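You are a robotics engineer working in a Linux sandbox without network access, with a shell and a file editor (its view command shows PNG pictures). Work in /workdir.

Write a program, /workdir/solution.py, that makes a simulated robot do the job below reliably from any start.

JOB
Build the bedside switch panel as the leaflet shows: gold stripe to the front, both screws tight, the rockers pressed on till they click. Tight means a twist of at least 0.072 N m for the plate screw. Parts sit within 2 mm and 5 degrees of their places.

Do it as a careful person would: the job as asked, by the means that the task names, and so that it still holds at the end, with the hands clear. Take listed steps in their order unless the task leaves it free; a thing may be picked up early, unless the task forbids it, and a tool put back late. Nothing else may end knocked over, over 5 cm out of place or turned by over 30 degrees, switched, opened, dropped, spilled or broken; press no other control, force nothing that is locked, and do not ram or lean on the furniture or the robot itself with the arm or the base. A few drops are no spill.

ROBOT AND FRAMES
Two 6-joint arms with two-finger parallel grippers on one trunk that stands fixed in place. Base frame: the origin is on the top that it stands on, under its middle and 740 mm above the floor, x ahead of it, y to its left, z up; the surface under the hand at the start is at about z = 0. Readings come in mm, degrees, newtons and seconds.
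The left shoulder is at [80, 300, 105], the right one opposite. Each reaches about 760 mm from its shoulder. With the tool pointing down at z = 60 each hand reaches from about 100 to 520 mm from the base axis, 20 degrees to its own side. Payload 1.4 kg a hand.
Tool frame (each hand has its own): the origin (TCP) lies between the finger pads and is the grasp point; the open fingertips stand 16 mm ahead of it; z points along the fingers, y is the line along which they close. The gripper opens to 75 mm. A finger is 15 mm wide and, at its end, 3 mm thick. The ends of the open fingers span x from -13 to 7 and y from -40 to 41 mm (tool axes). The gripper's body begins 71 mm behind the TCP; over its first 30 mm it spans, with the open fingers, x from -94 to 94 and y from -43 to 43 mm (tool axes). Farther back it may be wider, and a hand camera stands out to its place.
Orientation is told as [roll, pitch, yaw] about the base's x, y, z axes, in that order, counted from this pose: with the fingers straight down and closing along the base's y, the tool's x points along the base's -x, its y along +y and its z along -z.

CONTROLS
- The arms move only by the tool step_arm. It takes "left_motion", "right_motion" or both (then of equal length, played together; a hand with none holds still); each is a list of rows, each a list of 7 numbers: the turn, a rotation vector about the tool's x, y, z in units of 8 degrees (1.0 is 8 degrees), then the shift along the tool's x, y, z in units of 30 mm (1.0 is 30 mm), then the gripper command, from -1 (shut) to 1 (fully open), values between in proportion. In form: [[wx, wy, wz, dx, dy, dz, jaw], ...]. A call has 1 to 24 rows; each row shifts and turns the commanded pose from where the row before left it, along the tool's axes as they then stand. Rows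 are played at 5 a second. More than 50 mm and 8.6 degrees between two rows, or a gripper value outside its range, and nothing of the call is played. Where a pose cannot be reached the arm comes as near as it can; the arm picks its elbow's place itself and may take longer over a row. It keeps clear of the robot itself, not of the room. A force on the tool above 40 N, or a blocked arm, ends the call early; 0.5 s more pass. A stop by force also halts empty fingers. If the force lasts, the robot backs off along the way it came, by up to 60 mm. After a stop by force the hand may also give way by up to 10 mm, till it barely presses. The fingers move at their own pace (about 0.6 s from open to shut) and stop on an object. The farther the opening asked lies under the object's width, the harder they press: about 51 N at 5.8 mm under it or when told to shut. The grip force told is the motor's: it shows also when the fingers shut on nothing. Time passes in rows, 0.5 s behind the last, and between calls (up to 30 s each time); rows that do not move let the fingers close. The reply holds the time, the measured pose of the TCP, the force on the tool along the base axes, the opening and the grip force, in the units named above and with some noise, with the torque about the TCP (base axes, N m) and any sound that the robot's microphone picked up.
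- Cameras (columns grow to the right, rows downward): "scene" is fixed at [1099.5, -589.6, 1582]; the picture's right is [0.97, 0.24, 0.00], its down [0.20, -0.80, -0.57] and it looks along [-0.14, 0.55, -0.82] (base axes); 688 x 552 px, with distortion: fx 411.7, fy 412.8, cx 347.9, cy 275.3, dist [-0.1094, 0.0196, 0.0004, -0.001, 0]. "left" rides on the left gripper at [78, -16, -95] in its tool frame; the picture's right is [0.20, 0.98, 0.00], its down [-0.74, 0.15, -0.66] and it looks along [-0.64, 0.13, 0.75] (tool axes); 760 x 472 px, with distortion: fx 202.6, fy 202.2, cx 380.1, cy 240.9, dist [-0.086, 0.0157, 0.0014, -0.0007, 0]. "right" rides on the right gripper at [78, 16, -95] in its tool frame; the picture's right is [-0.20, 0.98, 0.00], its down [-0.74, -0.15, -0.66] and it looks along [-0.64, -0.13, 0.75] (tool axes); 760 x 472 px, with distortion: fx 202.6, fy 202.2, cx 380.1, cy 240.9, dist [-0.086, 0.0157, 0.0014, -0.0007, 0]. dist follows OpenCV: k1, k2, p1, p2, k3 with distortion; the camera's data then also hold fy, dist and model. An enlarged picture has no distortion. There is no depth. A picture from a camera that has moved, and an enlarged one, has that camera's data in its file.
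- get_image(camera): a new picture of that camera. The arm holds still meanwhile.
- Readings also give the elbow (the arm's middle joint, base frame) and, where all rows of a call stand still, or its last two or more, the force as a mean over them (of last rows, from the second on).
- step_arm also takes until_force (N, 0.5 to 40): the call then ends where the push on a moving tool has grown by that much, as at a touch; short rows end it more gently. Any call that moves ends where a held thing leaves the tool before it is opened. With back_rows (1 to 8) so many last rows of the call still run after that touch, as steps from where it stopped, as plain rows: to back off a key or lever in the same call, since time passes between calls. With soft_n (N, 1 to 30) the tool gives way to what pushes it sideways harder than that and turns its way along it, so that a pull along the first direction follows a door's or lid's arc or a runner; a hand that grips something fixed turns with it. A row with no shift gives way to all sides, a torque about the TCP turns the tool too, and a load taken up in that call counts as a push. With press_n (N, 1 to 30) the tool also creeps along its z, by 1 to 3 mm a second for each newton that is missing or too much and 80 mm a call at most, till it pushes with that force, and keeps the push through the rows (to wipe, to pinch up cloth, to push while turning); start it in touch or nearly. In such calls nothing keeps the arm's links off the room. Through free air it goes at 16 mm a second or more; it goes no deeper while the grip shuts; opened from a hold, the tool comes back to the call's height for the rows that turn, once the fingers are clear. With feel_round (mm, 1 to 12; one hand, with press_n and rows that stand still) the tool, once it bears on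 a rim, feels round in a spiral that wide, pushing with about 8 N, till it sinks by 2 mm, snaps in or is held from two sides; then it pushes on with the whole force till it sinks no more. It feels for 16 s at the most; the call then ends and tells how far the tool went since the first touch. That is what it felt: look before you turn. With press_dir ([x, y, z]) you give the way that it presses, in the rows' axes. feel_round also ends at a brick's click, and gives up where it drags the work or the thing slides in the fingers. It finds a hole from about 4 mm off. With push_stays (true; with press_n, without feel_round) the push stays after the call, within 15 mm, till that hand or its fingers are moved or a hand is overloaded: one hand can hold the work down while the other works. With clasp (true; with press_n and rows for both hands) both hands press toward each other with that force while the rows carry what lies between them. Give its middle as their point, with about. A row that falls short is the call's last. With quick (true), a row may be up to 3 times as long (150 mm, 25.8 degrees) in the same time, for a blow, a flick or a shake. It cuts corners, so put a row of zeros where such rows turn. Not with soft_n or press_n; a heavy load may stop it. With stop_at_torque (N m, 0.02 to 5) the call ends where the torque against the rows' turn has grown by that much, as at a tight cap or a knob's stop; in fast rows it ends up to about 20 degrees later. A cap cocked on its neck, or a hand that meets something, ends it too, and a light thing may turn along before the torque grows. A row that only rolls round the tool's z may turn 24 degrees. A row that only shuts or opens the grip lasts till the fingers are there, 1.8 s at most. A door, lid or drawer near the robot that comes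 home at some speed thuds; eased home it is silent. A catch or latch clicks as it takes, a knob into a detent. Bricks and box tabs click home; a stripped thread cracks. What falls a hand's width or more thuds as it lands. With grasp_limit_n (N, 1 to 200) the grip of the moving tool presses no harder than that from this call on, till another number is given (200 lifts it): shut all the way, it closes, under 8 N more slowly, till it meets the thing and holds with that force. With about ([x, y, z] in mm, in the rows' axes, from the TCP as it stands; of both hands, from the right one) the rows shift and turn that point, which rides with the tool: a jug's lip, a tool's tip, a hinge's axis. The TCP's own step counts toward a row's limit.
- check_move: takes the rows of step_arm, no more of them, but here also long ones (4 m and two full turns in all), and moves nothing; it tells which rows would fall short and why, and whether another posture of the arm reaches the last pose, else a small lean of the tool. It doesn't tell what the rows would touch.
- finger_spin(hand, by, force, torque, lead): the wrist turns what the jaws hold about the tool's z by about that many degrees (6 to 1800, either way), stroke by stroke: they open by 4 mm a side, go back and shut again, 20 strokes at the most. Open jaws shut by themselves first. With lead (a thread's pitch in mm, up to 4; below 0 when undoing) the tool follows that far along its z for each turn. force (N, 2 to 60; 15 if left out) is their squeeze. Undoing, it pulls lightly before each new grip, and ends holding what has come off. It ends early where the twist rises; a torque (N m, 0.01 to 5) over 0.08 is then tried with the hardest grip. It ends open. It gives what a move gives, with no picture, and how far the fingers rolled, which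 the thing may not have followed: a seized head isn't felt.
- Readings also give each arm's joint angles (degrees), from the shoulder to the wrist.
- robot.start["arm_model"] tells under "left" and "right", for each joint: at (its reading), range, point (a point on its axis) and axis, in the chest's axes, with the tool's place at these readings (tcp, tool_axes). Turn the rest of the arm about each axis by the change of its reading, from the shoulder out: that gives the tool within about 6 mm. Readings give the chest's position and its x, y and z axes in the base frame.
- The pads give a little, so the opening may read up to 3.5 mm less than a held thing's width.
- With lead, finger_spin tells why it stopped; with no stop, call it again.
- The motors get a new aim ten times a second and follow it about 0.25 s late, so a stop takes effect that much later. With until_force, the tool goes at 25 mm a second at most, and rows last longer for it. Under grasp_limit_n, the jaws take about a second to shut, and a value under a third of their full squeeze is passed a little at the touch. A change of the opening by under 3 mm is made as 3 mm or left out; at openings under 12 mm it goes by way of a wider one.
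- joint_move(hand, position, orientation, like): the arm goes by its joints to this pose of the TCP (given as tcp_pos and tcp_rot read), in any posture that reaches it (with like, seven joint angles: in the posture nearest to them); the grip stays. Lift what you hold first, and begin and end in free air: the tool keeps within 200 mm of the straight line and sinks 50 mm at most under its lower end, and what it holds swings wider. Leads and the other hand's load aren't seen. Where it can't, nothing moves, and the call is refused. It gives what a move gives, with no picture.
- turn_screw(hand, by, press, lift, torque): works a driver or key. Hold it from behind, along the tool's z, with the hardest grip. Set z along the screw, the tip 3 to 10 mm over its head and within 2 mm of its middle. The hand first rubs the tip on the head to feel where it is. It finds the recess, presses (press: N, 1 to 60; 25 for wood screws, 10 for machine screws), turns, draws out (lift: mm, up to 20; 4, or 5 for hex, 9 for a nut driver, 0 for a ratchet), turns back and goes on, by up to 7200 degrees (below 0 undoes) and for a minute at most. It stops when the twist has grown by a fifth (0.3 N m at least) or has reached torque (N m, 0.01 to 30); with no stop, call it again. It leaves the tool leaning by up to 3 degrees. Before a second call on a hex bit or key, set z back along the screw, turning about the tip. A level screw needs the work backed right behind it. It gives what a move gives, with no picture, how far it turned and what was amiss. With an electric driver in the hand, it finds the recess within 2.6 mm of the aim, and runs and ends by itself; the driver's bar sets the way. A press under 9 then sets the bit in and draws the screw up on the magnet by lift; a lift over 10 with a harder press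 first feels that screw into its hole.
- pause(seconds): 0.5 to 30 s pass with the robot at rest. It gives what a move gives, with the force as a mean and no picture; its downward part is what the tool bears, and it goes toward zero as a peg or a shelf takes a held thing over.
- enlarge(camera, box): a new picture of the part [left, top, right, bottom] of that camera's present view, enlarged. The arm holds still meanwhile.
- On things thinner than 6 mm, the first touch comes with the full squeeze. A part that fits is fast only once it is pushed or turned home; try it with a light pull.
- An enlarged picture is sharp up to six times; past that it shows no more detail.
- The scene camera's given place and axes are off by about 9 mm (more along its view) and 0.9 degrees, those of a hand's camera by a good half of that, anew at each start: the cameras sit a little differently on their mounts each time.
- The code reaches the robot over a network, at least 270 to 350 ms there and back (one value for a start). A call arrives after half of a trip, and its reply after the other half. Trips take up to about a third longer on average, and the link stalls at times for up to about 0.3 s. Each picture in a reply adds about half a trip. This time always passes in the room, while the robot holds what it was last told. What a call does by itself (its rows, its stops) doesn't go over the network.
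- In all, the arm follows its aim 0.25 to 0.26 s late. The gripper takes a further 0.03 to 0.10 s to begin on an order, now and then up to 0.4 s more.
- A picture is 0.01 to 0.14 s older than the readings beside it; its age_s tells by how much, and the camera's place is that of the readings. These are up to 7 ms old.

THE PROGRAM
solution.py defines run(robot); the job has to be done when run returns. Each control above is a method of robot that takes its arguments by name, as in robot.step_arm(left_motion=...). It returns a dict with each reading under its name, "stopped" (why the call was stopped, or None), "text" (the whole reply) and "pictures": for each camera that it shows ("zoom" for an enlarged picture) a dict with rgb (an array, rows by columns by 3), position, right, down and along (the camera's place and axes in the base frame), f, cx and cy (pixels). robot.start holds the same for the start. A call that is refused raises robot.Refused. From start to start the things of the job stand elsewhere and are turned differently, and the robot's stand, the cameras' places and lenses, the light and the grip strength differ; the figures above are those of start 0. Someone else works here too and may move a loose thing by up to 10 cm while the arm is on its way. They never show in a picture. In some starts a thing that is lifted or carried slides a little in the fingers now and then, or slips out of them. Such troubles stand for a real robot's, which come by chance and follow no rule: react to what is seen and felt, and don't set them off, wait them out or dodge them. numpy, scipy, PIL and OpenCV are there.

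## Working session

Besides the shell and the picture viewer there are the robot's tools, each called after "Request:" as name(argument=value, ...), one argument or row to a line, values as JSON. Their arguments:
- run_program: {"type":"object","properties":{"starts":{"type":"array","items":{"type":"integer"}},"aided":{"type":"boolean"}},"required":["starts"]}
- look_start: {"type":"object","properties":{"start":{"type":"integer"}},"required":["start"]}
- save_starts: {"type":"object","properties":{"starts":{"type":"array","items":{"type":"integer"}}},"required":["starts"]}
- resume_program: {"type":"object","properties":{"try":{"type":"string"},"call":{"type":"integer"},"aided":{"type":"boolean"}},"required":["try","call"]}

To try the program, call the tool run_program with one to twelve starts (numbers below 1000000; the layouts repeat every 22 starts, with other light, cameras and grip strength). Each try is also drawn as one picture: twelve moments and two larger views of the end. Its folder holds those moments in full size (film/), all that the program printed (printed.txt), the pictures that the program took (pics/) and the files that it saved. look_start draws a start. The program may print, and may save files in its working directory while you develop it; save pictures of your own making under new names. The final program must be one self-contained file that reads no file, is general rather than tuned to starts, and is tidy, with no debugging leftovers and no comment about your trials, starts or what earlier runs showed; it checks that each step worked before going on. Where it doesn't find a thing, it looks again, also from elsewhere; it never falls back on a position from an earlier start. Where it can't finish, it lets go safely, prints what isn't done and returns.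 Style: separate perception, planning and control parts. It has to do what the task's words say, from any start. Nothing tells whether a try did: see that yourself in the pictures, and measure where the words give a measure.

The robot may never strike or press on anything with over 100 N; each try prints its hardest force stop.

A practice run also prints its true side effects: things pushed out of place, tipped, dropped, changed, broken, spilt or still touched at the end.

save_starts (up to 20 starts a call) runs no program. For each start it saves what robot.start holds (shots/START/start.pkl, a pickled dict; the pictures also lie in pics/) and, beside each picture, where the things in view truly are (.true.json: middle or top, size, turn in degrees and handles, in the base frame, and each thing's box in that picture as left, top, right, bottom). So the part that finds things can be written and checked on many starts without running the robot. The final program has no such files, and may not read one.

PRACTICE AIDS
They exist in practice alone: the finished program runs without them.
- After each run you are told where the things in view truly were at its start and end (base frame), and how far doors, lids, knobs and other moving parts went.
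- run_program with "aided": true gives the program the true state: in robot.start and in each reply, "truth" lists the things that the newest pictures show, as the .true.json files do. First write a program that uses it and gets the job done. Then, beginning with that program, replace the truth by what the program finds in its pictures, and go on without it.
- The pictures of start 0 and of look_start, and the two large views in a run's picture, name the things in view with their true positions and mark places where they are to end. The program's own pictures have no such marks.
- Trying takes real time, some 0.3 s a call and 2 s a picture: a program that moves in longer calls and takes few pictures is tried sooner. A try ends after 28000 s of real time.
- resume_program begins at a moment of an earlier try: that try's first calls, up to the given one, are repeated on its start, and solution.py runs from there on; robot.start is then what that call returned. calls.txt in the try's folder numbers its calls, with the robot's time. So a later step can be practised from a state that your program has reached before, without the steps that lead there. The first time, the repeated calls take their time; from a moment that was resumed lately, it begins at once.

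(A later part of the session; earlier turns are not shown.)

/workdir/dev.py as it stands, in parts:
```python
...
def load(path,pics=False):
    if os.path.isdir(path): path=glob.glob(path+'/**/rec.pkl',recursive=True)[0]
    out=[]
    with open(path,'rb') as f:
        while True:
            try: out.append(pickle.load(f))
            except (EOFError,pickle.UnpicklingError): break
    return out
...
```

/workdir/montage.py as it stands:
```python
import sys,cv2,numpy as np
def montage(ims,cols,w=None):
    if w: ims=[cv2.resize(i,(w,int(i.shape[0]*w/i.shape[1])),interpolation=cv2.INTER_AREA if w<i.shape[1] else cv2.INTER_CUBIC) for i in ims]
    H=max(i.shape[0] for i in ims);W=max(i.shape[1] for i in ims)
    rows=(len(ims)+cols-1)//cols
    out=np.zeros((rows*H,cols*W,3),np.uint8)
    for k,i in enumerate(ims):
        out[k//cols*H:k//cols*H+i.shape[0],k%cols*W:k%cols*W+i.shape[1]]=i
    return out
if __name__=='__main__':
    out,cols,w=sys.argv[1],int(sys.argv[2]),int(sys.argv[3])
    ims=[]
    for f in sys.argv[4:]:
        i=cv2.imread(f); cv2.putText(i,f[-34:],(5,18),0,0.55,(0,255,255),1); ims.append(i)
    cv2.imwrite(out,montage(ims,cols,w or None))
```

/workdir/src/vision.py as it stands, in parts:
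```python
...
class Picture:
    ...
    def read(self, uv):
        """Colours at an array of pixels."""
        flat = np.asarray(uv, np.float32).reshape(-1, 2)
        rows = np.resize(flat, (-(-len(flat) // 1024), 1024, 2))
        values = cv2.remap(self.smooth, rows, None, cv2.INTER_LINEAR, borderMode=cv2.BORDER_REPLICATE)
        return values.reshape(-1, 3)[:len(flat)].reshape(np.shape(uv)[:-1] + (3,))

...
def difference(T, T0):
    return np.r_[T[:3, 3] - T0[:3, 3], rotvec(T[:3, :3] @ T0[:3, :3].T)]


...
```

```bash
cd /workdir; cat src/arm.py src/bench.py
```

```text
# ======================================================================================
# Control: one arm with its camera
# ======================================================================================


class Trouble(Exception):
    """A step did not go as it should."""


class Shot:
    """Pictures taken from one posture of an arm."""

    def __init__(self, q, lag, pictures):
        self.q, self.lag, self.pictures, self.camera = q, lag, pictures, None


class Arm:
    """Moves in true poses: it allows for the calibration and leads each joint through its friction."""

    FRICTION = np.array([0.42, 1.5, 0.9, 0.9, 0.9, 0.9])
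    STIFFNESS = np.radians([80.0, 80.0, 80.0, 10.0, 10.0, 10.0])
    LEAST_STEP = np.array([0.08, 0.08, 0.15, 0.05, 0.07, 0.12])

    def __init__(self, robot, side):
        self.robot, self.side = robot, side
        self.kinematics = Kinematics(side)
        self.body = Body(self.kinematics)
        self.note(robot.start)
        self.frame = Picture(robot.start["pictures"][side])
        self.calibration = Calibration(self.kinematics, inv(self.kinematics.forward(self.q)) @ self.frame.told)
        self.survey = Survey(self.calibration)
        self.command, self.in_step, self.opening = self.q, False, self.width
        self.leads = np.array([-self.FRICTION, self.FRICTION])
        self.load, self.strain = np.zeros((0, 4)), np.zeros(6)

    def note(self, reply):
        def reading(name):
            return reply[f"{self.side}_{name}"]
        self.q = self.kinematics.inverse(reading_pose(reading("tcp_pos"), reading("tcp_rot")))[0]
        self.width, self.force = reading("width"), np.array(reading("wrist_force"))
        self.stopped, self.text = reply.get("stopped"), reply.get("text", "")

    @property
    def lag(self):
        return self.command - self.q

    @property
    def tool(self):
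        return self.calibration.tool(self.q, self.lag)

    def room(self, q, obstacles, width, load=None):
        """The arm's clearance at these joint readings."""
        true = q + self.calibration.error(q, np.zeros(6))
        return self.body.clearance(true, width, obstacles, self.load if load is None else load, self.calibration.seat)

    def reaches(self, T, obstacles, width, rise=0.0, spare=0.0, load=None):
        """Whether the tool can stand at T, and `rise` above it, with some room to spare."""
        back, offsets = inv(self.calibration.seat), self.calibration.values[0]
        postures = []
        for dz in {0.0, rise}:
            q, left = self.kinematics.inverse(back @ shifted(T, (0, 0, dz)))
            low, high = Kinematics.LOW + np.maximum(offsets, 0), Kinematics.HIGH + np.minimum(offsets, 0)
            if min((q - low).min(), (high - q).min(), (left - 8.0) * 0.7) < 2.0 + spare:
                return False
            postures.append(q)
        load = self.load if load is None else load
        return all(self.body.clearance(q, width, obstacles, load, self.calibration.seat) > spare for q in postures)

    # ---- pictures

    def aim(self, shot):
        """Place a shot's pictures by the present calibration."""
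        tool = self.calibration.tool(shot.q, shot.lag)
        shot.camera = tool @ self.calibration.lens
        for picture in shot.pictures:
            picture.pose, picture.hidden_by = shot.camera, [(hand_shape(max(self.width, 0)), tool)]
        return shot

    def look(self, *regions):
        """One picture for each region: an enlargement round its points, or the whole view for None."""
        pictures = []
        self.frame.pose = self.tool @ self.calibration.lens
        for points in regions:
            if points is None:
                data = self.robot.get_image(camera=self.side)["pictures"][self.side]
            else:
                uv = self.frame.project(points)
                low = np.clip(uv.min(0) - 3, 0, self.frame.size - 40)
                high = np.clip(uv.max(0) + 3, low + 40, self.frame.size)
                data = self.robot.enlarge(camera=self.side, box=[int(v) for v in (*low, *high)])["pictures"]["zoom"]
            pictures.append(Picture(data))
        self.q = self.kinematics.inverse(pictures[-1].told @ inv(self.calibration.mount))[0]
        return self.aim(Shot(self.q, self.lag, pictures))

    # ---- commands

    def resume(self):
        """Make the commanded pose known again; the hand must be in free air."""
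        if not self.in_step:
            T = self.kinematics.forward(self.q)
            self.command = self.q
            self.note(self.robot.joint_move(hand=self.side, position=T[:3, 3].tolist(),
                                            orientation=reading_angles(T).tolist()))
            self.in_step = True

    def send(self, commands, **options):
        """Play commanded joint angles, one row each or as many as their step needs. False if it was stopped."""
        rows, last = [], self.command
        for q in commands:
            a, b = self.kinematics.forward(last), self.kinematics.forward(q)
            v = twist(inv(a) @ b)
            count = int(max(np.linalg.norm(v[:3]) / 46, np.linalg.norm(v[3:]) / 8.2)) + 1
            for i in range(count):
                v = twist(inv(blend(a, b, i / count)) @ blend(a, b, (i + 1) / count))
                rows.append([*(v[3:] / 8).tolist(), *(v[:3] / 30).tolist(), float(np.clip(self.opening / 37.5 - 1, -1, 1))])
            last = q
        for part in np.array_split(np.array(rows), -(-len(rows) // 24)):
            self.note(self.robot.step_arm(**{f"{self.side}_motion": part.tolist()}, **options))
            if self.stopped:
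                self.command, self.strain, self.in_step = self.q, np.zeros(6), False
                return False
        self.command = last
        return True

    def drive(self, path, speed, strains=None, **options):
        """Follow joint angles at about `speed` mm a row, slowing toward the end; `strains` lead them against a load."""
        loaded = strains is not None
        strains = np.broadcast_to(strains if loaded else 0.0, np.shape(path))
        path, strains = np.vstack([self.q, path]), np.vstack([strains[:1], strains])
        length = row_cost(self.kinematics, path)
        marks, step = [length[-1]], min(speed, 2.0)
        while marks[-1] > step:
            marks.append(marks[-1] - step)
            step = min(speed, 2.2 * step, max(marks[-1] / 1.6, 6.0))
        lead = np.clip(self.lag - self.strain, *self.leads)
        at, commands, run, before = self.q.copy(), [], np.zeros(6), self.strain
        for i, mark in enumerate(marks[::-1]):
            q = np.array([np.interp(mark, length, column) for column in path.T])
            step = (q - at) * (np.abs(q - at) > self.LEAST_STEP)
            lead = np.where(step == 0, lead, self.leads[(step > 0) * 1, range(6)])
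            run = np.where(step * run < 0, step, run + step)
            at = np.where(np.abs(run) > self.LEAST_STEP, q, at)
            self.strain = np.array([np.interp(mark, length, column) for column in strains.T])
            fading = max(0.0, 1 - (i + 1) / min(3, len(marks)))
            commands.append(np.clip(at + lead + self.strain + fading * (before - self.strain), Kinematics.LOW - 1, Kinematics.HIGH + 1))
        done = self.send(commands + commands[-1:], **options)
        for j in np.flatnonzero((done and not loaded) & (np.abs(run) > 1.5) & (np.abs(self.lag - lead) < 0.6)):
            self.leads[int(run[j] > 0), j] += 0.25 * (self.lag[j] - lead[j])
        return done

    def travel(self, T, obstacles, speed=36.0):
        """Go to a pose through free air."""
        self.resume()
        way = find_way(self.q, self.calibration.joints(T), lambda q: self.room(q, obstacles, max(self.width, self.opening)))
        if way is None:
            raise Trouble(f"the {self.side} arm has no free way")
        if not self.drive(way, speed):
            raise Trouble(f"the {self.side} arm {self.stopped}")

    def glide(self, T, speed=8.0, **options):
        """Go straight to a pose."""
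        here = self.calibration.tool(self.q)
        count = int(np.linalg.norm(T[:3, 3] - here[:3, 3]) / 8) + 2
        way = np.array([self.calibration.joints(blend(here, T, t)) for t in np.linspace(0, 1, count)])
        return self.drive(way[1:], speed, **options)

    def miss(self, T, point):
        """Shift of a point of the tool, and turn, that are still to go."""
        here = self.tool
        return np.r_[apply(T, point) - apply(here, point), rotvec(T[:3, :3] @ here[:3, :3].T)]

    def jacobian(self, point, q=None):
        q = self.q if q is None else q
        pivots, axes, tool = self.kinematics.frames(q + self.calibration.error(q, self.lag))
        return turning(pivots, axes, apply(tool, point))

    def trim(self, T, tolerance, point=np.zeros(3), tries=5):
        """Close in on a pose with small steps of as few joints as will do; the wrist's joints step best."""
        tolerance = np.asarray(tolerance, float)
        for _ in range(tries):
            miss = self.miss(T, point) / tolerance
            if np.abs(miss).max() < 1:
                return True
            J = self.jacobian(point) / tolerance[:, None]
            risk = (np.linalg.norm(J, axis=0) * (0.3, 0.12, 0.25, 0.08, 0.08, 0.08)) ** 2
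            best, least = None, np.inf
            for chosen in map(np.flatnonzero, itertools.product((0, 1), repeat=6)):
                if len(chosen):
                    step = np.zeros(6)
                    step[chosen] = np.linalg.lstsq(J[:, chosen], miss, rcond=None)[0]
                    cost = ((J @ step - miss) ** 2).sum() + risk[chosen].sum()
                    if cost < least:
                        best, least = step, cost
            way = np.sign(best)
            lead = way * np.maximum(np.abs(self.leads[(best > 0) * 1, range(6)]), way * self.lag)
            ready = np.where(way == 0, self.command, self.q + 0.8 * lead)
            goal = np.where(way == 0, self.command, self.q + lead + best)
            if not self.send([ready, (ready + goal) / 2, goal, goal]):
                return False
        return np.abs(self.miss(T, point) / tolerance).max() < 1

    def bias(self, load, point, q=None):
        """How far the command must lead the joints for a point of the tool to give this force (and moment, N mm)."""
        J = self.jacobian(point, q)
        return (J[:3] * 180 / np.pi).T @ load[:3] / 1000 / self.STIFFNESS + J[3:len(load)].T @ load[3:] / 1000 / self.STIFFNESS

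    def give(self, direction):
        """Millimetres that the fingertips give way along a direction for each newton."""
        return direction @ self.jacobian(TIP)[:3] @ self.bias(direction, TIP)

    def fingers(self, opening, **options):
        self.opening = opening
        return self.send([self.command] * 2, **options)


# ======================================================================================
# Control: looking at things and pushing the box
# ======================================================================================


class Bench:
    """Both arms and the table."""

    REST = np.array([-4.0, 8.0, 78.0, 72.0, 90.0, 0.0])

    def __init__(self, robot):
        self.robot, self.scene, self.yard = robot, Scene(), None
        self.arms = self.left, self.right = Arm(robot, "left"), Arm(robot, "right")
        self.active, self.box_moves, self.friction = None, 0, Pushes.DRAG

    def use(self, arm):
        """Clear the table for this arm."""
        if self.active not in (None, arm):
            self.park(self.active)
        self.active = arm
        return arm

    def park(self, arm):
        arm.travel(arm.calibration.tool(self.REST), self.scene.obstacles())

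    def face(self, arm, points, distances, skip=0):
        """Take the hand to where its camera sees these points well."""
        obstacles = self.scene.obstacles()
        for T in viewpoints(arm.calibration, arm.frame, arm.q, points, distances):
            if arm.reaches(T, obstacles, max(arm.width, arm.opening), spare=6):
                skip -= 1
                if skip < 0:
                    return arm.travel(T, obstacles)
        raise Trouble("there is no place to look from")

    def see_box(self, arm, shift, turn, guesses=()):
        """Find the box again, up to `shift` mm and `turn` degrees from where it is thought to be or from other guesses."""
        scene, shape = self.scene, self.scene.assembly_shape()
        rim = apply(scene.box, [(x, y, 40) for x in np.linspace(-140, 140, 7) for y in both(56)])
        for attempt in range(3):
            self.face(arm, rim, (190, 240, 300), skip=8 * attempt)
            shot = arm.look(None)
            offsets = lattice(x=(shift, 3), y=(shift, 3), z=(3, 3), yaw=(turn, 1.5))
            for guess in (scene.box, *guesses):
                fit = locate(shape, guess, shot.pictures, offsets, 2.5, [shift, shift, 3, 0.7, 0.7, turn])
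                self.robot.note('box', guess=scene.box, fit=fit.pose, support=fit.support, amount=fit.amount)
                if fit.support > 0.55 and fit.amount > 40:
                    key = ("box", self.box_moves)
                    arm.survey.add(key, 0.0, shot, fit)
                    arm.survey.adjust()
                    scene.box = flat_pose(*arm.survey.places[key][:2, 3], 0, yaw_of(arm.survey.places[key]))
                    return
            shift, turn = 1.5 * shift, 1.5 * turn
        raise Trouble("the box is not where it was")

    def push(self, push):
        """Make one push and see what came of it; False if no arm can make it."""
        scene, pushes = self.scene, self.yard.pushes
        length, first = pushes.length[push], scene.box
        last = placed(carried(state_of(first), pushes.result[push]))
        before, around, assembly = scene.obstacles(), scene.surroundings(), scene.assembly()
        for arm, way, normals in self.yard.strokes(push):
            start = shifted(way[0], -8 * normals[0])
            later = around.joined(assembly, shifted(last, 5 * normals[-1]))
            if arm.reaches(start, before, 0, rise=30, spare=1) and arm.reaches(way[-1], later, 0, rise=30):
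                break
        else:
            return False
        self.use(arm).opening = 0
        arm.travel(shifted(start, 30 * Z), before)
        arm.glide(start, 14)
        self.box_moves += 1
        share = 1 / np.hypot(1, pushes.lever[push] / pushes.SPIN)
        force, done = 0.8 * self.friction * share, 0
        log = []
        for stop in ((3, 6) if length > 50 else (6,)) + (6, 6):
            path = [arm.calibration.joints(T) for T in way[min(done, stop):stop + 1]]
            if not arm.drive(path, 10, [arm.bias(force * normals[stop], TIP, q) for q in path]):
                break
            short, done = arm.miss(way[stop], TIP)[:3] @ normals[stop], stop + 1
            log.append((stop / 6, arm.tool, arm.lag, arm.force, force, short))
            force = np.clip(force + 0.9 * short / arm.give(normals[stop]), 0, 20)
            if stop == 6 and short < 2.5:
                self.friction += 0.4 * (force / share - self.friction)
                break
        reached = arm.tool
        away = shifted(pose(reached[:3, 3], way[-1][:3, :3]), -8 * normals[-1])
        arm.glide(away, 12)
        arm.glide(shifted(away, 30 * Z), 20)
        self.robot.note('push', before=first, after=last, touch=way[0], end=way[-1], reached=reached, push=push, side=arm.side, log=log,
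                        point=pushes.point[push], normal=pushes.normal[push], way=pushes.normal[push], length=length)
        scene.box = last
        self.see_box(arm, 10 + 0.12 * length, 4 + 0.05 * length, [blend(first, last, t) for t in (0.66, 0.33, 0)])
        return True

    def drag(self, station):
        """Pinch a wall of the open box and draw it toward a station, as far as one grip allows."""
        scene, opening = self.scene, WALL + 12
        route = self.yard.route(state_of(scene.box), station.state)
        arm, grip, count = self.yard.hold_for(route, opening)
        if arm is None:
            return False
        self.use(arm).opening = opening
        arm.travel(shifted(scene.box @ grip.pose, 35 * Z), scene.obstacles())
        arm.glide(scene.box @ grip.pose, 12)
        arm.fingers(0, grasp_limit_n=200)
        self.box_moves += 1
        held = inv(arm.tool) @ scene.box
        log = [];first=scene.box
        stops = [*range(5, count - 3, 8), count - 1]
        for begin, end in zip([0] + stops + stops[-1:] * 2, stops + stops[-1:] * 2):
            state = state_of(arm.tool @ held)
            if begin == end and np.linalg.norm(wrap(route[end] - state) * (1, 1, 2)) < 5:
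                break
            states = np.vstack([state, route[min(begin + 1, end):end + 1]])
            path = [arm.calibration.joints(placed(s) @ inv(held)) for s in states[1:]]
            loads = [friction(a, b) for a, b in zip(states, states[1:])]
            strains = [arm.bias(self.friction * load, held[:3, 3], q) for load, q in zip(loads, path)]
            if not arm.drive(path, 10, strains):
                break
            short = wrap(route[end] - state_of(arm.tool @ held))
            gives = arm.jacobian(held[:3, 3]) @ arm.bias(loads[-1], held[:3, 3])
            work = loads[-1][[0, 1, 5]] * (1, 1, np.pi / 180)
            self.friction = np.clip(self.friction + 0.6 * (work @ short) / (work @ gives[[0, 1, 5]]), 3, 20)
            log.append((begin, end, short, self.friction, arm.width, arm.lag, arm.force, arm.tool @ held))
        scene.box = placed(state_of(arm.tool @ held))
        arm.glide(arm.tool)
        arm.fingers(opening)
        arm.glide(shifted(arm.tool, 35 * Z), 15)
        self.robot.note('drag', before=first, after=scene.box, goal=route[count - 1], side=arm.side, log=log, grip=(grip.turn, grip.lean, grip.centre), count=(count, len(route)))
        self.see_box(arm, 18, 9)
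        return True

    def move_box(self, station):
        barred, pushes = [], self.yard.pushes
        for _ in range(40):
            state = state_of(self.scene.box)
            if station.miss(state) < 1:
                return
            if self.scene.holds(COVER) or not self.drag(station):
                push, _ = self.yard.plan(state, station.miss, barred)
                if push is None:
                    break
                alike = (pushes.point == pushes.point[push]).all(1) & (pushes.length >= pushes.length[push])
                barred = [] if self.push(push) else barred + list(np.flatnonzero(alike))
        raise Trouble("the box can't be brought to where it is needed")
```

```bash
cd /workdir; cat src/build.py src/devlog.py tmp/aid.py tmp/x0.py tmp/x3.py mkx.sh dev.py show.py vis.py tmp/base.py
```

```text
# ======================================================================================
# Control: building the panel
# ======================================================================================


class Builder(Bench):
    """Takes the parts up and fits them."""

    def sight(self, arm, thing, shift=5.0, turn=5.0):
        """Where a loose thing lies as the arm's camera sees it from here, or None."""
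        kind = thing.kind
        large = kind in (GRID, COVER)
        shot = arm.look(None if large else apply(thing.pose, kind.corners + np.sign(kind.corners - 1e-3) * (shift + 2, shift + 2, 2)))
        fit = spot(arm.calibration, shot, kind.shape, thing.pose, shift, turn)
        self.robot.note('sight', kind=kind.name, guess=thing.pose, fit=fit.pose, support=fit.support, amount=fit.amount, camera=shot.camera, tool=arm.tool, width=arm.width)
        if fit.support < 0.4 or fit.amount < 25:
            return None
        seen = inv(shot.camera) @ fit.pose
        arm.survey.add(thing.key, thing.pose[2, 3], shot, fit)
        arm.survey.adjust()
        T = arm.aim(shot).camera @ seen
        thing.pose = flat_pose(*T[:2, 3], thing.pose[2, 3], yaw_of(T))
        return flat_pose(*T[:3, 3], yaw_of(T))

    def in_hand(self, arm, thing, held, shot, shift):
        """The held thing's pose in the tool's frame, or None where it does not show."""
        tool = shot.camera @ inv(arm.calibration.lens)
        fit = spot_held(shot, thing.kind.shape, tool, held, shift)
        self.robot.note('held', kind=thing.kind.name, guess=tool @ held, fit=fit.pose, support=fit.support, amount=fit.amount, camera=shot.camera, tool=tool, width=arm.width)
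        return inv(tool) @ fit.pose if fit.support > 0.35 and fit.amount > 20 else None

    def pick(self, arm, thing, grip):
        """Take a thing up and return its pose in the tool's frame."""
        handling = Handling(self.scene, arm, thing)
        self.use(arm).opening = handling.opening(grip, thing.pose)
        arm.travel(self.above(arm, thing.pose @ grip.pose, 30), self.scene.obstacles())
        T = self.sight(arm, thing)
        if T is None:
            raise Trouble(f"the {thing.kind.name} is not where it was")
        arm.glide(self.above(arm, T @ grip.pose, 12), 12)
        arm.glide(T @ grip.pose, 8)
        held = inv(arm.tool) @ T
        arm.fingers(0, grasp_limit_n=200)
        arm.fingers(0)
        if abs(arm.width - grip.width + 1.5) > 3.5:
            raise Trouble(f"the {thing.kind.name} was not gripped {arm.width} {grip.width}")
        thing.key = object()
        arm.load = np.c_[apply(held, thing.kind.skin), np.full(len(thing.kind.skin), 2.0)]
        arm.glide(self.above(arm, arm.tool, 35), 12)
        large = thing.kind in (GRID, COVER)
        shot = arm.look(None if large else apply(arm.tool @ held, thing.kind.corners * 1.2 - (0, 0, 2)))
        held = self.in_hand(arm, thing, held, shot, 3.0)
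        if held is None:
            raise Trouble(f"the {thing.kind.name} is not in the hand")
        return held

    def above(self, arm, T, height):
        """The pose over T, by this height or as near to it as the arm reaches."""
        while height > 10 and arm.kinematics.margin(arm.kinematics.forward(arm.calibration.joints(shifted(T, height * Z)))) < 1.5:
            height -= 2
        return shifted(T, height * Z)

    def release(self, arm, opening, rise=30):
        arm.fingers(opening)
        arm.load = NO_LOAD
        arm.glide(self.above(arm, arm.tool, rise), 12)

    def set_down(self, arm, thing, held, grip, T):
        obstacles = self.scene.obstacles(thing)
        arm.travel(self.above(arm, T @ inv(held), 25), obstacles)
        arm.glide(shifted(T @ inv(held), -1.5 * Z), 8)
        now = arm.tool @ held
        thing.pose = flat_pose(*now[:2, 3], T[2, 3], yaw_of(now))
        self.release(arm, min(grip.width + 12, 75))

    def fetch(self, arm, thing, seat):
        cost, placing, first, staging = Handling(self.scene, arm, thing).choose(seat, self.scene.box)
        if placing is None:
            raise Trouble(f"the {thing.kind.name} can't be brought to its place")
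        self.robot.note('choice', kind=thing.kind.name, cost=cost, grip=(placing.grip.turn, placing.grip.lean, placing.grip.centre, placing.short), first=first and (first.turn, first.lean), staging=staging)
        if first is not None:
            self.set_down(arm, thing, self.pick(arm, thing, first), first, staging)
        return placing, self.pick(arm, thing, placing.grip)

    def aim_at(self, arm, thing, held, seat, box, shift):
        """From over the seat: the box's pose as the camera sees it, and the thing's pose in the hand."""
        kind = thing.kind
        if kind in (GRID, COVER):
            shot = arm.look(None)
        else:
            near = np.vstack([apply(box @ seat, kind.corners * (1, 1, 0) + np.sign(kind.corners) * (14, 10, 0) + kind.entry * Z),
                              apply(arm.tool @ held, kind.corners)])
            shot = arm.look(near)
        held = self.in_hand(arm, thing, held, shot, 1.0)
        if held is None:
            raise Trouble(f"the {kind.name} is not in the hand")
        shape = Shape().add(self.scene.assembly_shape(), inv(seat))
        fit = spot(arm.calibration, shot, shape, box @ seat, shift, 1.0, [(kind.shape, arm.tool @ held)])
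        self.robot.note('seat', kind=kind.name, guess=box @ seat, fit=fit.pose, support=fit.support, amount=fit.amount, camera=shot.camera, tool=arm.tool, width=arm.width, held=held, seat=seat, cov=fit.covariance,
                        inside=[(t.kind.name, t.seat) for t in self.scene.things if t.seat is not None])
        if fit.support < 0.35:
            raise Trouble("the box is not where it was")
        return fit.pose @ inv(seat), held

import pickle as _pickle, os as _os
class Rec:
    """dev: wraps the robot and records all replies"""
    def __init__(self, robot):
        self._r = robot; self.start = robot.start; self.Refused = robot.Refused; self.n = 0
        self._f = open('rec.pkl', 'wb'); self._save('start', {}, robot.start)
    def _save(self, name, kw, r):
        d = dict(r)
        if d.get('pictures'):
            d['pictures'] = {c: {k: (cv2.imencode('.png', v, [cv2.IMWRITE_PNG_COMPRESSION, 1])[1] if k == 'rgb' else v) for k, v in p.items()} for c, p in d['pictures'].items()}
        _pickle.dump((self.n, name, kw, d, time.time()), self._f); self._f.flush()
    def note(self, what, **kw):
        _pickle.dump((self.n, 'note:' + what, kw, {}, time.time()), self._f); self._f.flush()
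    def __getattr__(self, name):
        def call(**kw):
            self.n += 1
            r = getattr(self._r, name)(**kw)
            self._save(name, kw, r)
            return r
        return call
class _P(_pickle.Pickler):
    def persistent_id(self,o):
        if isinstance(o,Rec): return ('robot',)
        if isinstance(o,Kind): return ('kind',[k for k,v in globals().items() if v is o and k.isupper()][0])
        if isinstance(o,Grip):
            for k,v in globals().items():
                if isinstance(v,Kind) and k.isupper() and o in v.grips: return ('grip',k,v.grips.index(o))
        if isinstance(o,type) and globals().get(o.__name__) is o: return ('class',o.__name__)
def checkpoint(robot,*state):
    with open(f'ck_{robot.n}.pkl','wb') as f: _P(f).dump(state)
def restore(robot,data):
    import io
    class U(_pickle.Unpickler):
        def persistent_load(self,p):
            return robot if p[0]=='robot' else globals()[p[1]].grips[p[2]] if p[0]=='grip' else globals()[p[1]]
    return U(io.BytesIO(data)).load()

KINDS={k.name:k for k in (TERMINAL,GRID,SWITCH,JACK,SOCKET,COVER,ROCKER)}
def tpose(t): return flat_pose(t['centre'][0],t['centre'][1],t['foot_top_z'][0],t['yaw'])
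def aided_scene(truth,leaflet):
    s=Scene();s.leaflet=leaflet
    for t in truth:
        if t['name']=='wall box': s.box=tpose(t)
        elif t['name'] in KINDS: s.things.append(Thing(KINDS[t['name']],tpose(t)))
    g=[t for t in s.things if t.kind is GRID][0].pose
    dy=-50 if g[1,3]<-345 else 0
    s.trays=[flat_pose(475.5,315+dy,0,90),g@pose((0,36.5,-14))]
    s.things+=[Thing(SCREW,flat_pose(375,y+dy,4,0)) for y in (322,367)]
    s.fixtures=[(pose((372,418+dy,0)),both(18),both(18),(0,135)),(pose((375,345+dy,0)),both(12),both(35),(0,15)),(pose((250,560,0)),both(150),both(95),(0,80))]
    return s
def stations(yard):
    return dict(R0=Station(yard,0,{1:(12,9),2:(20,14)}),L0=Station(yard,0,{0:(12,9),2:(20,14)}),M90=Station(yard,90,{2:(26,12),1:(30,15)}))

def tool(p,yaw=0,lean=0,swing=0):
    return pose(p,rot('z',yaw)@rot('y',-lean)@rot('x',swing)@DOWN)
def quick_cal(b,a,TR):
    side=a.side;sg=a.kinematics.sign;c=a.calibration;a.resume();ob=b.scene.obstacles();b.use(a)
    p=a.tool[:3,3];a.glide(tool((p[0]+20,p[1],190),0,15),30);S=[]
    for T in (tool((430,sg*300,220),0,25),tool((430,sg*260,200),-sg*40,20),pose((470,sg*250,200),rot('y',-20)@rot('z',-sg*100)@DOWN),pose((490,sg*200,200),rot('z',-sg*20)@rot('y',-20)@rot('x',-sg*20)@rot('z',-sg*100)@DOWN)):
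        a.travel(T,ob);S.append(a.look(None))
    for o in S: o.pictures[0].pose=c.lens;o.pictures[0].hidden_by=[]
    f=locate(hand_shape(75),np.eye(4),[o.pictures[0] for o in S],lattice(x=(9,3),y=(9,1.5),z=(9,3)),1.5,[5,5,5,.7,.7,.7])
    a.survey.add_fingers(c.lens,f);a.survey.adjust()
    SH={'wall box':box_shape(),'grid frame':grid_shape(),'cover plate':cover_shape()}
    todo=[(0,'grid frame'),(1,'grid frame'),(1,'cover plate'),(0,'cover plate'),(2,'cover plate'),(2,'grid frame'),(3,'wall box'),(0,'wall box'),(1,'wall box')] if side=='right' else [(3,'wall box'),(0,'wall box'),(1,'wall box'),(2,'wall box')]
    for j,(i,name) in enumerate(todo):
        o=a.aim(S[i]);T=a.survey.places.get(name,TR[name])
        sd=np.sqrt(np.diag(c.doubt(o.q,o.lag,T[:3,3])))
        off=lattice(x=(27,3),y=(27,3),z=(16,4),yaw=(4,2),roll=(3,3),pitch=(3,3)) if j==0 else lattice(x=(15,2.5),y=(15,2.5),z=(6,3),yaw=(3,1.5))
        f=locate(SH[name],T,o.pictures,off,2.5,[20]*3+[5]*3 if j==0 else np.maximum(sd*2,[8,8,2,.5,.5,2]))
        if f.support>.45 and f.amount>25: a.survey.add(name,TR[name][2,3],o,f);a.survey.adjust()
    return [a.aim(o).pictures[0] for o in S]
def aided_start(robot,cls):
    b=cls(robot);TR={t['name']:tpose(t) for t in robot.start['truth']}
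    b.scene=aided_scene(robot.start['truth'],flat_pose(305,0,0,90))
    P=quick_cal(b,b.left,TR)+quick_cal(b,b.right,TR)
    f=locate(leaflet_shape(),flat_pose(305,0,0,90),P,lattice(x=(20,4),y=(60,4),yaw=(6,1.5)),3,[50,50,.3,.1,.1,5])
    b.scene.leaflet=flat_pose(*f.pose[:2,3],0,yaw_of(f.pose));print('leaflet',state_of(f.pose).round(),round(f.support,2))
    b.yard=Yard(b.scene,b.arms)
    return b
def fit_part(b,arm,kind,i):
    robot=b.robot;sc=b.scene
    loose=[t for t in sc.things if t.kind is kind and t.seat is None]
    thing=min(loose,key=lambda t:t.pose[1,3])
    placing,held=b.fetch(arm,thing,kind.seats[i]);seat=placing.seat;box=sc.box
    arm.travel(b.above(arm,shifted(box@seat@inv(held),kind.entry*Z),18),sc.obstacles(thing))
    box,held=b.aim_at(arm,thing,held,seat,box,4)
    checkpoint(robot,b,arm,thing,placing,held,box)
    arm.glide(shifted(box@seat@inv(held),(kind.entry+3)*Z),6)
    box,held=b.aim_at(arm,thing,held,seat,box,1.5)
    off=lambda:twist(inv(box@seat)@arm.tool@held).round(1)
    o1=off();arm.glide(shifted(box@seat@inv(held),(placing.short-1)*Z),4);o2=off()
    F=np.array([0,0,-8.]);pt=held[:3,3];base=arm.command
    if placing.short==0 or o2[2]>placing.short+3: arm.send([base+arm.bias(F*k,pt) for k in(.3,.6,1,1,1)])
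    o3=off()
    if o3[2]>placing.short+2.5:
        d=(arm.tool[:3,:3].T@-Z).tolist();arm.send([base,base])
        r=robot.step_arm(**{arm.side+'_motion':[[0,0,0,0,0,0,-1]]*2},press_n=12,press_dir=d,feel_round=3);arm.note(r);arm.command=arm.q+0*base;arm.in_step=False
        print('  feel',off(),r['stopped'],r['text'][-200:])
    else: arm.send([base,base])
    print(kind.name,(placing.grip.turn,placing.grip.lean,placing.short),o1,o2[:3],o3[:3],robot.n)
    b.aim_at(arm,thing,held,seat,box,1.5)
    thing.seat=seat;b.release(arm,placing.grip.width+(4 if placing.short else 8))
    arm.look(apply(box@seat,kind.corners*1.5))
    arm.resume()
def run(robot):
    robot=Rec(robot);b=aided_start(robot,Builder);ST=stations(b.yard)
    try:
        b.move_box(ST['R0']);checkpoint(robot,b)
        fit_part(b,b.right,TERMINAL,0);checkpoint(robot,b)
        fit_part(b,b.right,GRID,0);checkpoint(robot,b)
        b.move_box(ST['L0']);checkpoint(robot,b)
        for i in range(2): fit_part(b,b.left,SWITCH,i);checkpoint(robot,b)
    except Trouble as e: print(e)
#!/bin/bash
cat src/geom.py src/vision.py src/parts.py src/things.py src/calib.py src/plan.py src/plan2.py src/plan3.py src/arm.py src/bench.py $(ls src/build.py 2>/dev/null) src/devlog.py tmp/aid.py tmp/x0.py "$@" > solution.py; python3 -m pyflakes solution.py 2>/dev/null | head; python3 -c "import solution"
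import pickle,glob,cv2,numpy as np,os
np.set_printoptions(precision=2,suppress=True,linewidth=190)
def load(path,pics=False):
    if os.path.isdir(path): path=glob.glob(path+'/**/rec.pkl',recursive=True)[0]
    out=[]
    with open(path,'rb') as f:
        while True:
            try: out.append(pickle.load(f))
            except (EOFError,pickle.UnpicklingError): break
    return out
def pic(p):
    p=dict(p)
    if p['rgb'].ndim<3: p['rgb']=cv2.imdecode(p['rgb'],cv2.IMREAD_COLOR)
    return p
def save(name,rgb): cv2.imwrite(name,rgb[...,::-1])
def head(path):
    return open(path).read().split("\nif __name__")[0]
import sys
from dev import *
from montage import montage
def show(run,ns,cols=3,w=None,out='tmp/m1.png'):
    L={x[0]:x for x in load(run) if x[3].get('pictures')}
    ims=[]
    for n in ns:
        if n not in L: continue
        for c,p in L[n][3]['pictures'].items():
            i=pic(p)['rgb'][...,::-1].copy();cv2.putText(i,f'{n} {c}',(5,18),0,0.55,(0,255,255),1);ims.append(i)
    cv2.imwrite(out,montage(ims,cols,w))
if __name__=='__main__':
    show(sys.argv[1],[int(a) for a in sys.argv[4:]],int(sys.argv[2]),int(sys.argv[3]) or None)
from dev import *
from montage import montage
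def draw(pic,items,scale=1,gamma=0.7):
    im=(255*(pic.rgb[...,::-1]/255.)**gamma).astype(np.uint8)
    im=cv2.resize(im,None,fx=scale,fy=scale,interpolation=cv2.INTER_CUBIC) if scale!=1 else np.ascontiguousarray(im)
    for k,it in enumerate(items):
        t=it if not isinstance(it,tuple) else TRACE(it[0],it[1],pic,5.0,it[2] if len(it)>2 else ())
        col=[(0,255,0),(255,0,255),(0,255,255),(255,255,0),(0,0,255)][k%5]
        for u in t.uv: cv2.circle(im,tuple(np.round(((u+.5)*scale-.5)*16).astype(int)),14,col,-1,cv2.LINE_AA,4)
    return im
import sys,pickle,json,os
for f in os.environ.get('SRC','geom vision parts things calib plan').split(): exec(compile(open(f'src/{f}.py').read(),f'src/{f}.py','exec'))
from dev import *
import vis; vis.TRACE=Trace
from vis import draw,montage
exec(open('tmp/aid.py').read())
LF=pickle.load(open('data/leaf.pkl','rb'))
def truth(st):
    T={}
    for c in ('scene','left','right'):
        for t in json.load(open(f'shots/{st}/pics/000_{c}.true.json'))['things']: T[t['name'],tuple(t['centre'])]=t
    return list(T.values())
def scene_of(st): return aided_scene(truth(st),LF[int(st)%10])
```

```bash
cd /workdir; cat > tmp/a1.py <<'EOF'
import sys,os
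os.environ['SRC']='geom vision parts things calib plan plan2 plan3'
exec(open('tmp/base.py').read())
L=load(sys.argv[1])
for n,name,kw,r,w in L:
    if name.startswith('note:'):
        if name in('note:sight','note:held','note:seat'):
            print(n,name,kw['kind'][:8],'fit-guess',difference(kw['fit'],kw['guess']).round(1),'sup',round(kw['support'],2),round(kw['amount']),'w',kw['width'])
        elif name=='note:choice': print(n,name,kw)
    elif 'text' in r and name=='step_arm':
        t=r['text']
        if 'sound' in t or 'click' in t or 'hear' in t: print(n,'SOUND',[l for l in t.split('\n') if 'sound' in l or 'click' in l or 'hear' in l])
print(L[-2][3].get('text'))
print([k for k in L[-2][3]])
EOF
./py tmp/a1.py runs/015_start0; ls runs/015_start0 runs/015_start0/*| head -60
```

```text
33 note:choice {'kind': 'terminal block', 'cost': np.float64(24.0), 'grip': (270, 20, array([0., 0.]), np.float64(0.0)), 'first': None, 'staging': None}
35 note:sight terminal fit-guess [-0.9  1.2 -0.8 -0.1  0.   0. ] sup 0.6 326 w 63.9
41 note:held terminal fit-guess [ 2.5 -1.6 -0.8 -0.6  2.2 -0.9] sup 0.65 286 w 51.1
43 note:held terminal fit-guess [-0.2 -0.4  0.3 -0.  -0.  -0. ] sup 0.59 244 w 51.1
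43 note:seat terminal fit-guess [-1.2 -3.1  0.8 -1.   0.2  0.1] sup 0.68 260 w 51.1
45 note:held terminal fit-guess [-0.4 -1.7  0.7  0.1  0.  -0.2] sup 0.39 266 w 51.1
45 note:seat terminal fit-guess [ 0.4 -1.4  0.8  0.  -0.   0. ] sup 0.78 88 w 51.1
49 note:held terminal fit-guess [-0.2 -1.   0.5 -0.3  0.1  0.1] sup 0.39 272 w 51.1
49 note:seat terminal fit-guess [ 0.1 -1.1 -0.1 -0.  -0.  -0. ] sup 0.78 87 w 51.1
52 note:choice {'kind': 'grid frame', 'cost': np.float64(5.0), 'grip': (0, 0, array([-40.,   0.]), np.float64(0.0)), 'first': None, 'staging': None}
54 note:sight grid fra fit-guess [-0.3 -0.3 -0.4  0.1 -0.1 -0.1] sup 0.69 373 w 72.1
60 note:held grid fra fit-guess [-1.2  0.9  0.   0.1 -0.  -0.5] sup 0.72 423 w 59.1
62 note:held grid fra fit-guess [-0.2  0.1  0.2 -0.1  0.  -0. ] sup 0.71 424 w 59.1
62 note:seat grid fra fit-guess [-1.   0.4  0.4  0.2 -0.1 -0.1] sup 0.69 276 w 59.1
64 note:held grid fra fit-guess [-0.  -0.   0.2 -0.  -0.2 -0. ] sup 0.71 425 w 59.1
64 note:seat grid fra fit-guess [ 0.9 -0.3  0.5 -0.  -0.3 -0. ] sup 0.68 269 w 59.1
68 note:held grid fra fit-guess [ 0.1 -0.  -0.2 -0.1  0.1  0. ] sup 0.71 422 w 59.1
68 note:seat grid fra fit-guess [-0.1  0.1 -0.1  0.   0.1  0. ] sup 0.72 291 w 59.1
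92 note:choice {'kind': 'switch module', 'cost': np.float64(24.0), 'grip': (270, 20, array([0., 0.]), np.float64(0.0)), 'first': None, 'staging': None}
94 note:sight switch m fit-guess [ 2.1 -1.2  1.1  0.2 -0.5 -0.6] sup 0.51 265 w 35.9
100 note:held switch m fit-guess [ 0.2  0.6 -0.4 -0.5 -0.9  0. ] sup 0.55 221 w 23.4
102 note:held switch m fit-guess [-0.3  1.   0.7  0.6  0.4  0.1] sup 0.59 192 w 23.4
102 note:seat switch m fit-guess [ 1.  -0.4 -1.  -0.6 -0.3  0.1] sup 0.61 1185 w 23.4
104 note:held switch m fit-guess [ 0.1  0.4  0.2 -0.5 -0.3 -0.1] sup 0.65 216 w 23.4
104 note:seat switch m fit-guess [-0.2 -0.7 -0.  -0.1  0.2 -0.1] sup 0.59 1201 w 23.4
108 note:held switch m fit-guess [ 0.2 -0.3  0.2 -0.8 -0.2  0.2] sup 0.58 261 w 23.4
108 note:seat switch m fit-guess [ 0.4 -0.1  0.3 -0.1  0.   0. ] sup 0.59 1011 w 23.4
111 note:choice {'kind': 'switch module', 'cost': np.float64(38.0), 'grip': (270, 20, array([0., 0.]), np.float64(7.0)), 'first': None, 'staging': None}
113 note:sight switch m fit-guess [ 0.2 -1.3 -0.1  0.1 -0.1 -0.4] sup 0.51 236 w 36.4
119 note:held switch m fit-guess [ 0.9 -0.7 -1.4  0.3 -0.9 -0. ] sup 0.6 237 w 23.4
121 note:held switch m fit-guess [-0.3  1.2  0.8  0.7  0.4  0.2] sup 0.6 211 w 23.4
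121 note:seat switch m fit-guess [ 0.8  0.4 -0.1 -0.2 -0.3  0.2] sup 0.58 1415 w 23.4
123 note:held switch m fit-guess [ 0.2  0.1 -0.  -0.6 -0.3 -0.1] sup 0.67 234 w 23.4
123 note:seat switch m fit-guess [-0.  -0.2 -0.1 -0.   0.1  0.1] sup 0.55 1367 w 23.4
126 note:held switch m fit-guess [-0.2 -0.9  1.  -2.4  0.2 -0.5] sup 0.62 252 w 23.4
126 note:seat switch m fit-guess [-0.1 -0.2  0.5  0.   0.1  0. ] sup 0.53 1173 w 23.4
time_s: 265.3
left_tcp_pos: [390.2, 115.7, 99.6]
left_tcp_rot: [-1.6, -18.0, -95.6]
left_wrist_force: [-0.2, 0.0, -1.3]
left_torque: [0.0, -0.01, -0.04]
left_width: 28.3
left_grasp_force: 0.1
left_joint angles: [27.6, 22.2, 0.0, 82.6, 69.8, 72.7, -67.5]
left_elbow: [166.0, 245.0, 349.1]
right_tcp_pos: [403.7, -327.5, 207.7]
right_tcp_rot: [-0.4, -22.8, -4.1]
right_wrist_force: [0.8, 0.1, 1.4]
right_torque: [0.05, 0.03, -0.01]
right_width: 15.9
right_grasp_force: 0.1
right_joint angles: [-4.4, 7.1, 0.0, 78.3, 71.8, 90.3, -0.3]
right_elbow: [113.2, -304.0, 367.0]
left joints allow a turn about the tool's z of: [50.0, -190.0]
chest position: [0.1, 0.0, 105.0]
chest axes: [[1.0, 0.0, 0.0], [0.0, 1.0, 0.0], [0.0, 0.0, 1.0]]
['stopped', 'text', 'time_s', 'left_tcp_pos', 'left_tcp_rot', 'left_wrist_force', 'left_torque', 'left_width', 'left_grasp_force', 'left_joint angles', 'left_elbow', 'right_tcp_pos', 'right_tcp_rot', 'right_wrist_force', 'right_torque', 'right_width', 'right_grasp_force', 'right_joint angles', 'right_elbow', "left joints allow a turn about the tool's z of", 'chest position', 'chest axes', 'truth', 'pictures']
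runs/015_start0/calls.txt
runs/015_start0/ck_102.pkl
runs/015_start0/ck_111.pkl
runs/015_start0/ck_121.pkl
runs/015_start0/ck_129.pkl
runs/015_start0/ck_33.pkl
runs/015_start0/ck_43.pkl
runs/015_start0/ck_52.pkl
runs/015_start0/ck_62.pkl
runs/015_start0/ck_71.pkl
runs/015_start0/ck_92.pkl
runs/015_start0/film.png
runs/015_start0/printed.txt
runs/015_start0/rec.pkl
runs/015_start0/solution.py

runs/015_start0:
calls.txt
ck_102.pkl
ck_111.pkl
ck_121.pkl
ck_129.pkl
ck_33.pkl
ck_43.pkl
ck_52.pkl
ck_62.pkl
ck_71.pkl
ck_92.pkl
film
film.png
pics
printed.txt
rec.pkl
solution.py

runs/015_start0/film:
00_0s.png
01_21s.png
02_43s.png
03_63s.png
04_85s.png
05_105s.png
06_125s.png
07_148s.png
08_173s.png
09_196s.png
10_234s.png
11_266s.png

runs/015_start0/pics:
000_left.json
000_left.png
000_right.json
000_right.png
000_scene.json
000_scene.png
005_left.json
005_left.png
007_left.json
007_left.png
```

```bash
cd /workdir; ./py show.py runs/015_start0 4 375 35 41 43 45 49 51 94 100 102 104 108 110 121 123 126 128
```

```text
(no output)
```

View /workdir/tmp/m1.png

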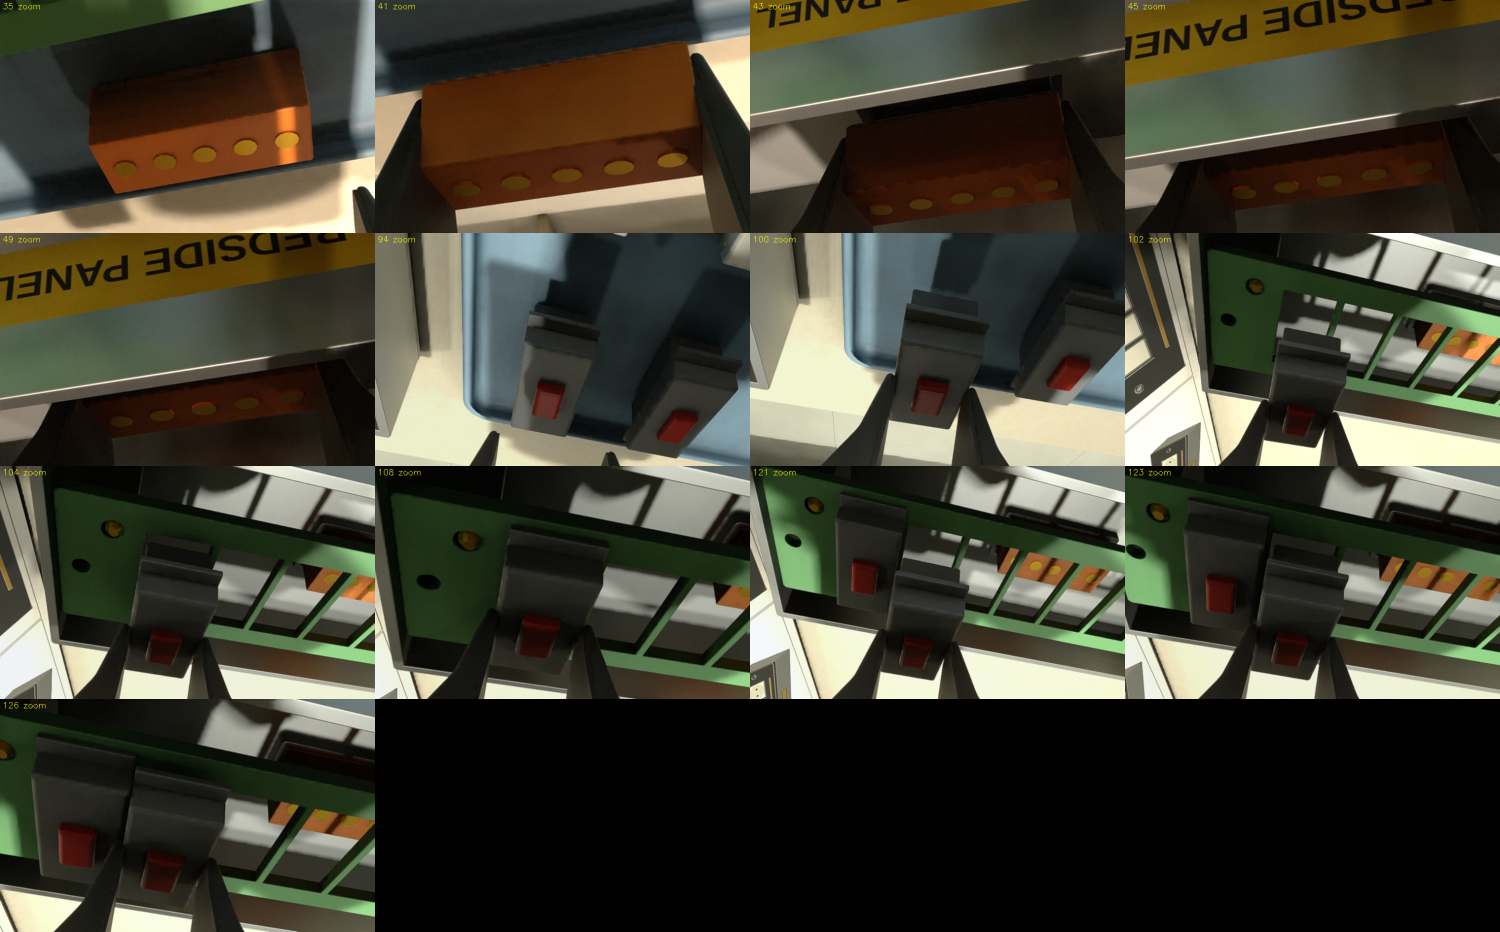

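```bash
cd /workdir; ls runs/00[1-5]*/pics | head -50; ls tmp/*.png | head -50; ls data
```

```text
runs/002_start1/pics:
000_left.json
000_left.png
000_right.json
000_right.png
000_scene.json
000_scene.png

runs/003_start1/pics:
000_left.json
000_left.png
000_right.json
000_right.png
000_scene.json
000_scene.png
002_zoom.json
002_zoom.png
003_zoom.json
003_zoom.png
004_zoom.json
004_zoom.png
005_zoom.json
005_zoom.png
006_zoom.json
006_zoom.png
007_zoom.json
007_zoom.png
008_zoom.json
008_zoom.png
009_left.json
009_left.png
011_right.json
011_right.png

runs/004_start1/pics:
000_left.json
000_left.png
000_right.json
000_right.png
000_scene.json
000_scene.png
002_zoom.json
002_zoom.png

runs/004_start14/pics:
000_left.json
000_left.png
000_right.json
000_right.png
000_scene.json
tmp/m1.png
tmp/m2.png
c008_1.pkl
c008_3.pkl
c008_7.pkl
cal9_0.pkl
cal9_1.pkl
cal9_2.pkl
cal9_3.pkl
cal9_4.pkl
cal9_5.pkl
cal9_6.pkl
cal9_7.pkl
cal9_8.pkl
cal9_9.pkl
leaf.pkl
```

```bash
cd /workdir; ls runs/004*/pics/*zoom.png runs/005*/pics/*zoom.png 2>/dev/null; python3 montage.py tmp/m1.png 3 500 runs/004*/pics/*zoom.png
```

```text
runs/004_start1/pics/002_zoom.png
runs/004_start14/pics/002_zoom.png
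runs/004_start19/pics/002_zoom.png
runs/004_start3/pics/002_zoom.png
runs/004_start6/pics/002_zoom.png
runs/004_start7/pics/002_zoom.png
```

View /workdir/tmp/m1.png

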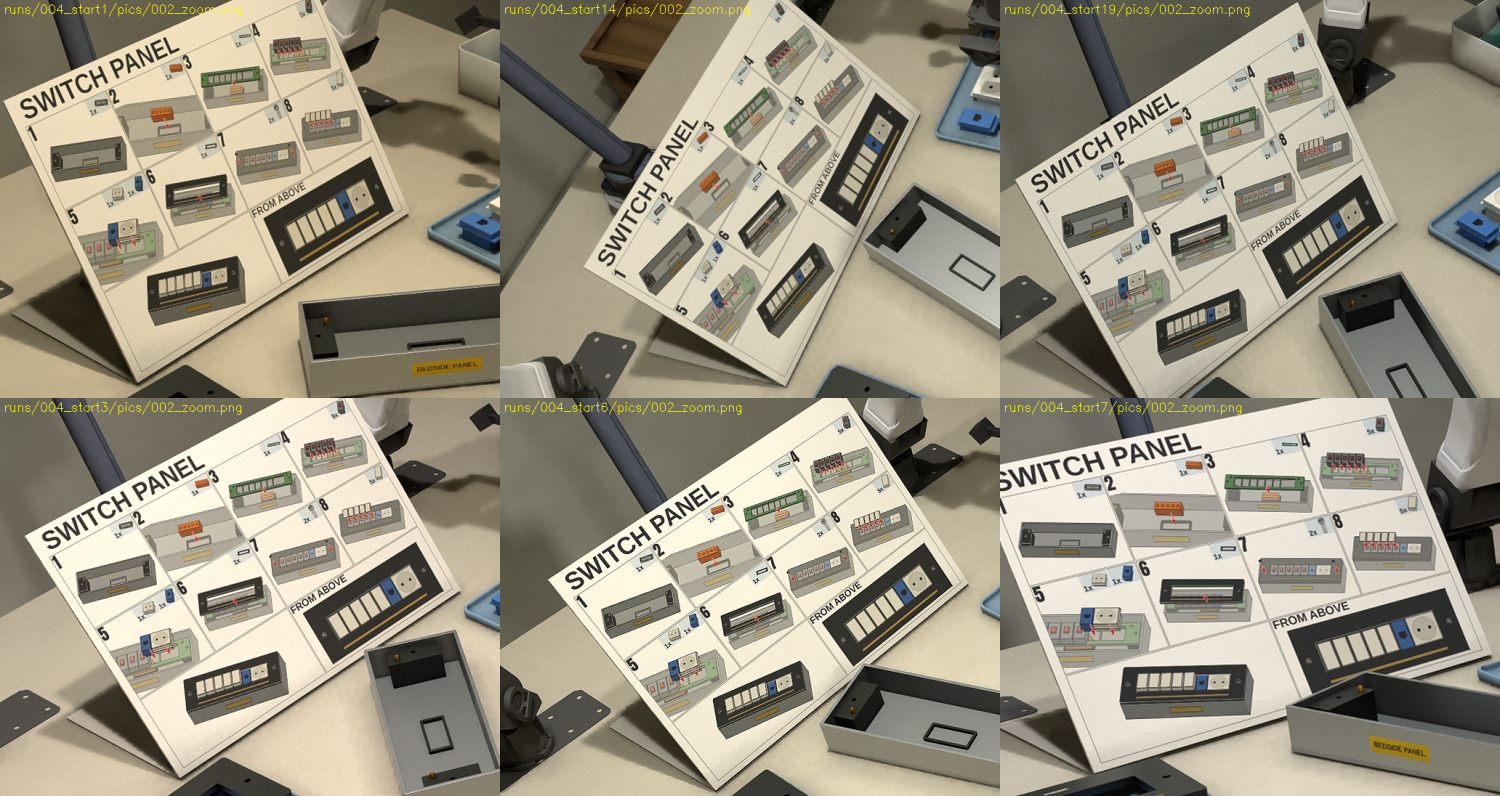

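```bash
cd /workdir; python3 montage.py tmp/m1.png 3 500 runs/003_start1/pics/00[3-8]_zoom.png
```

```text
(no output)
```

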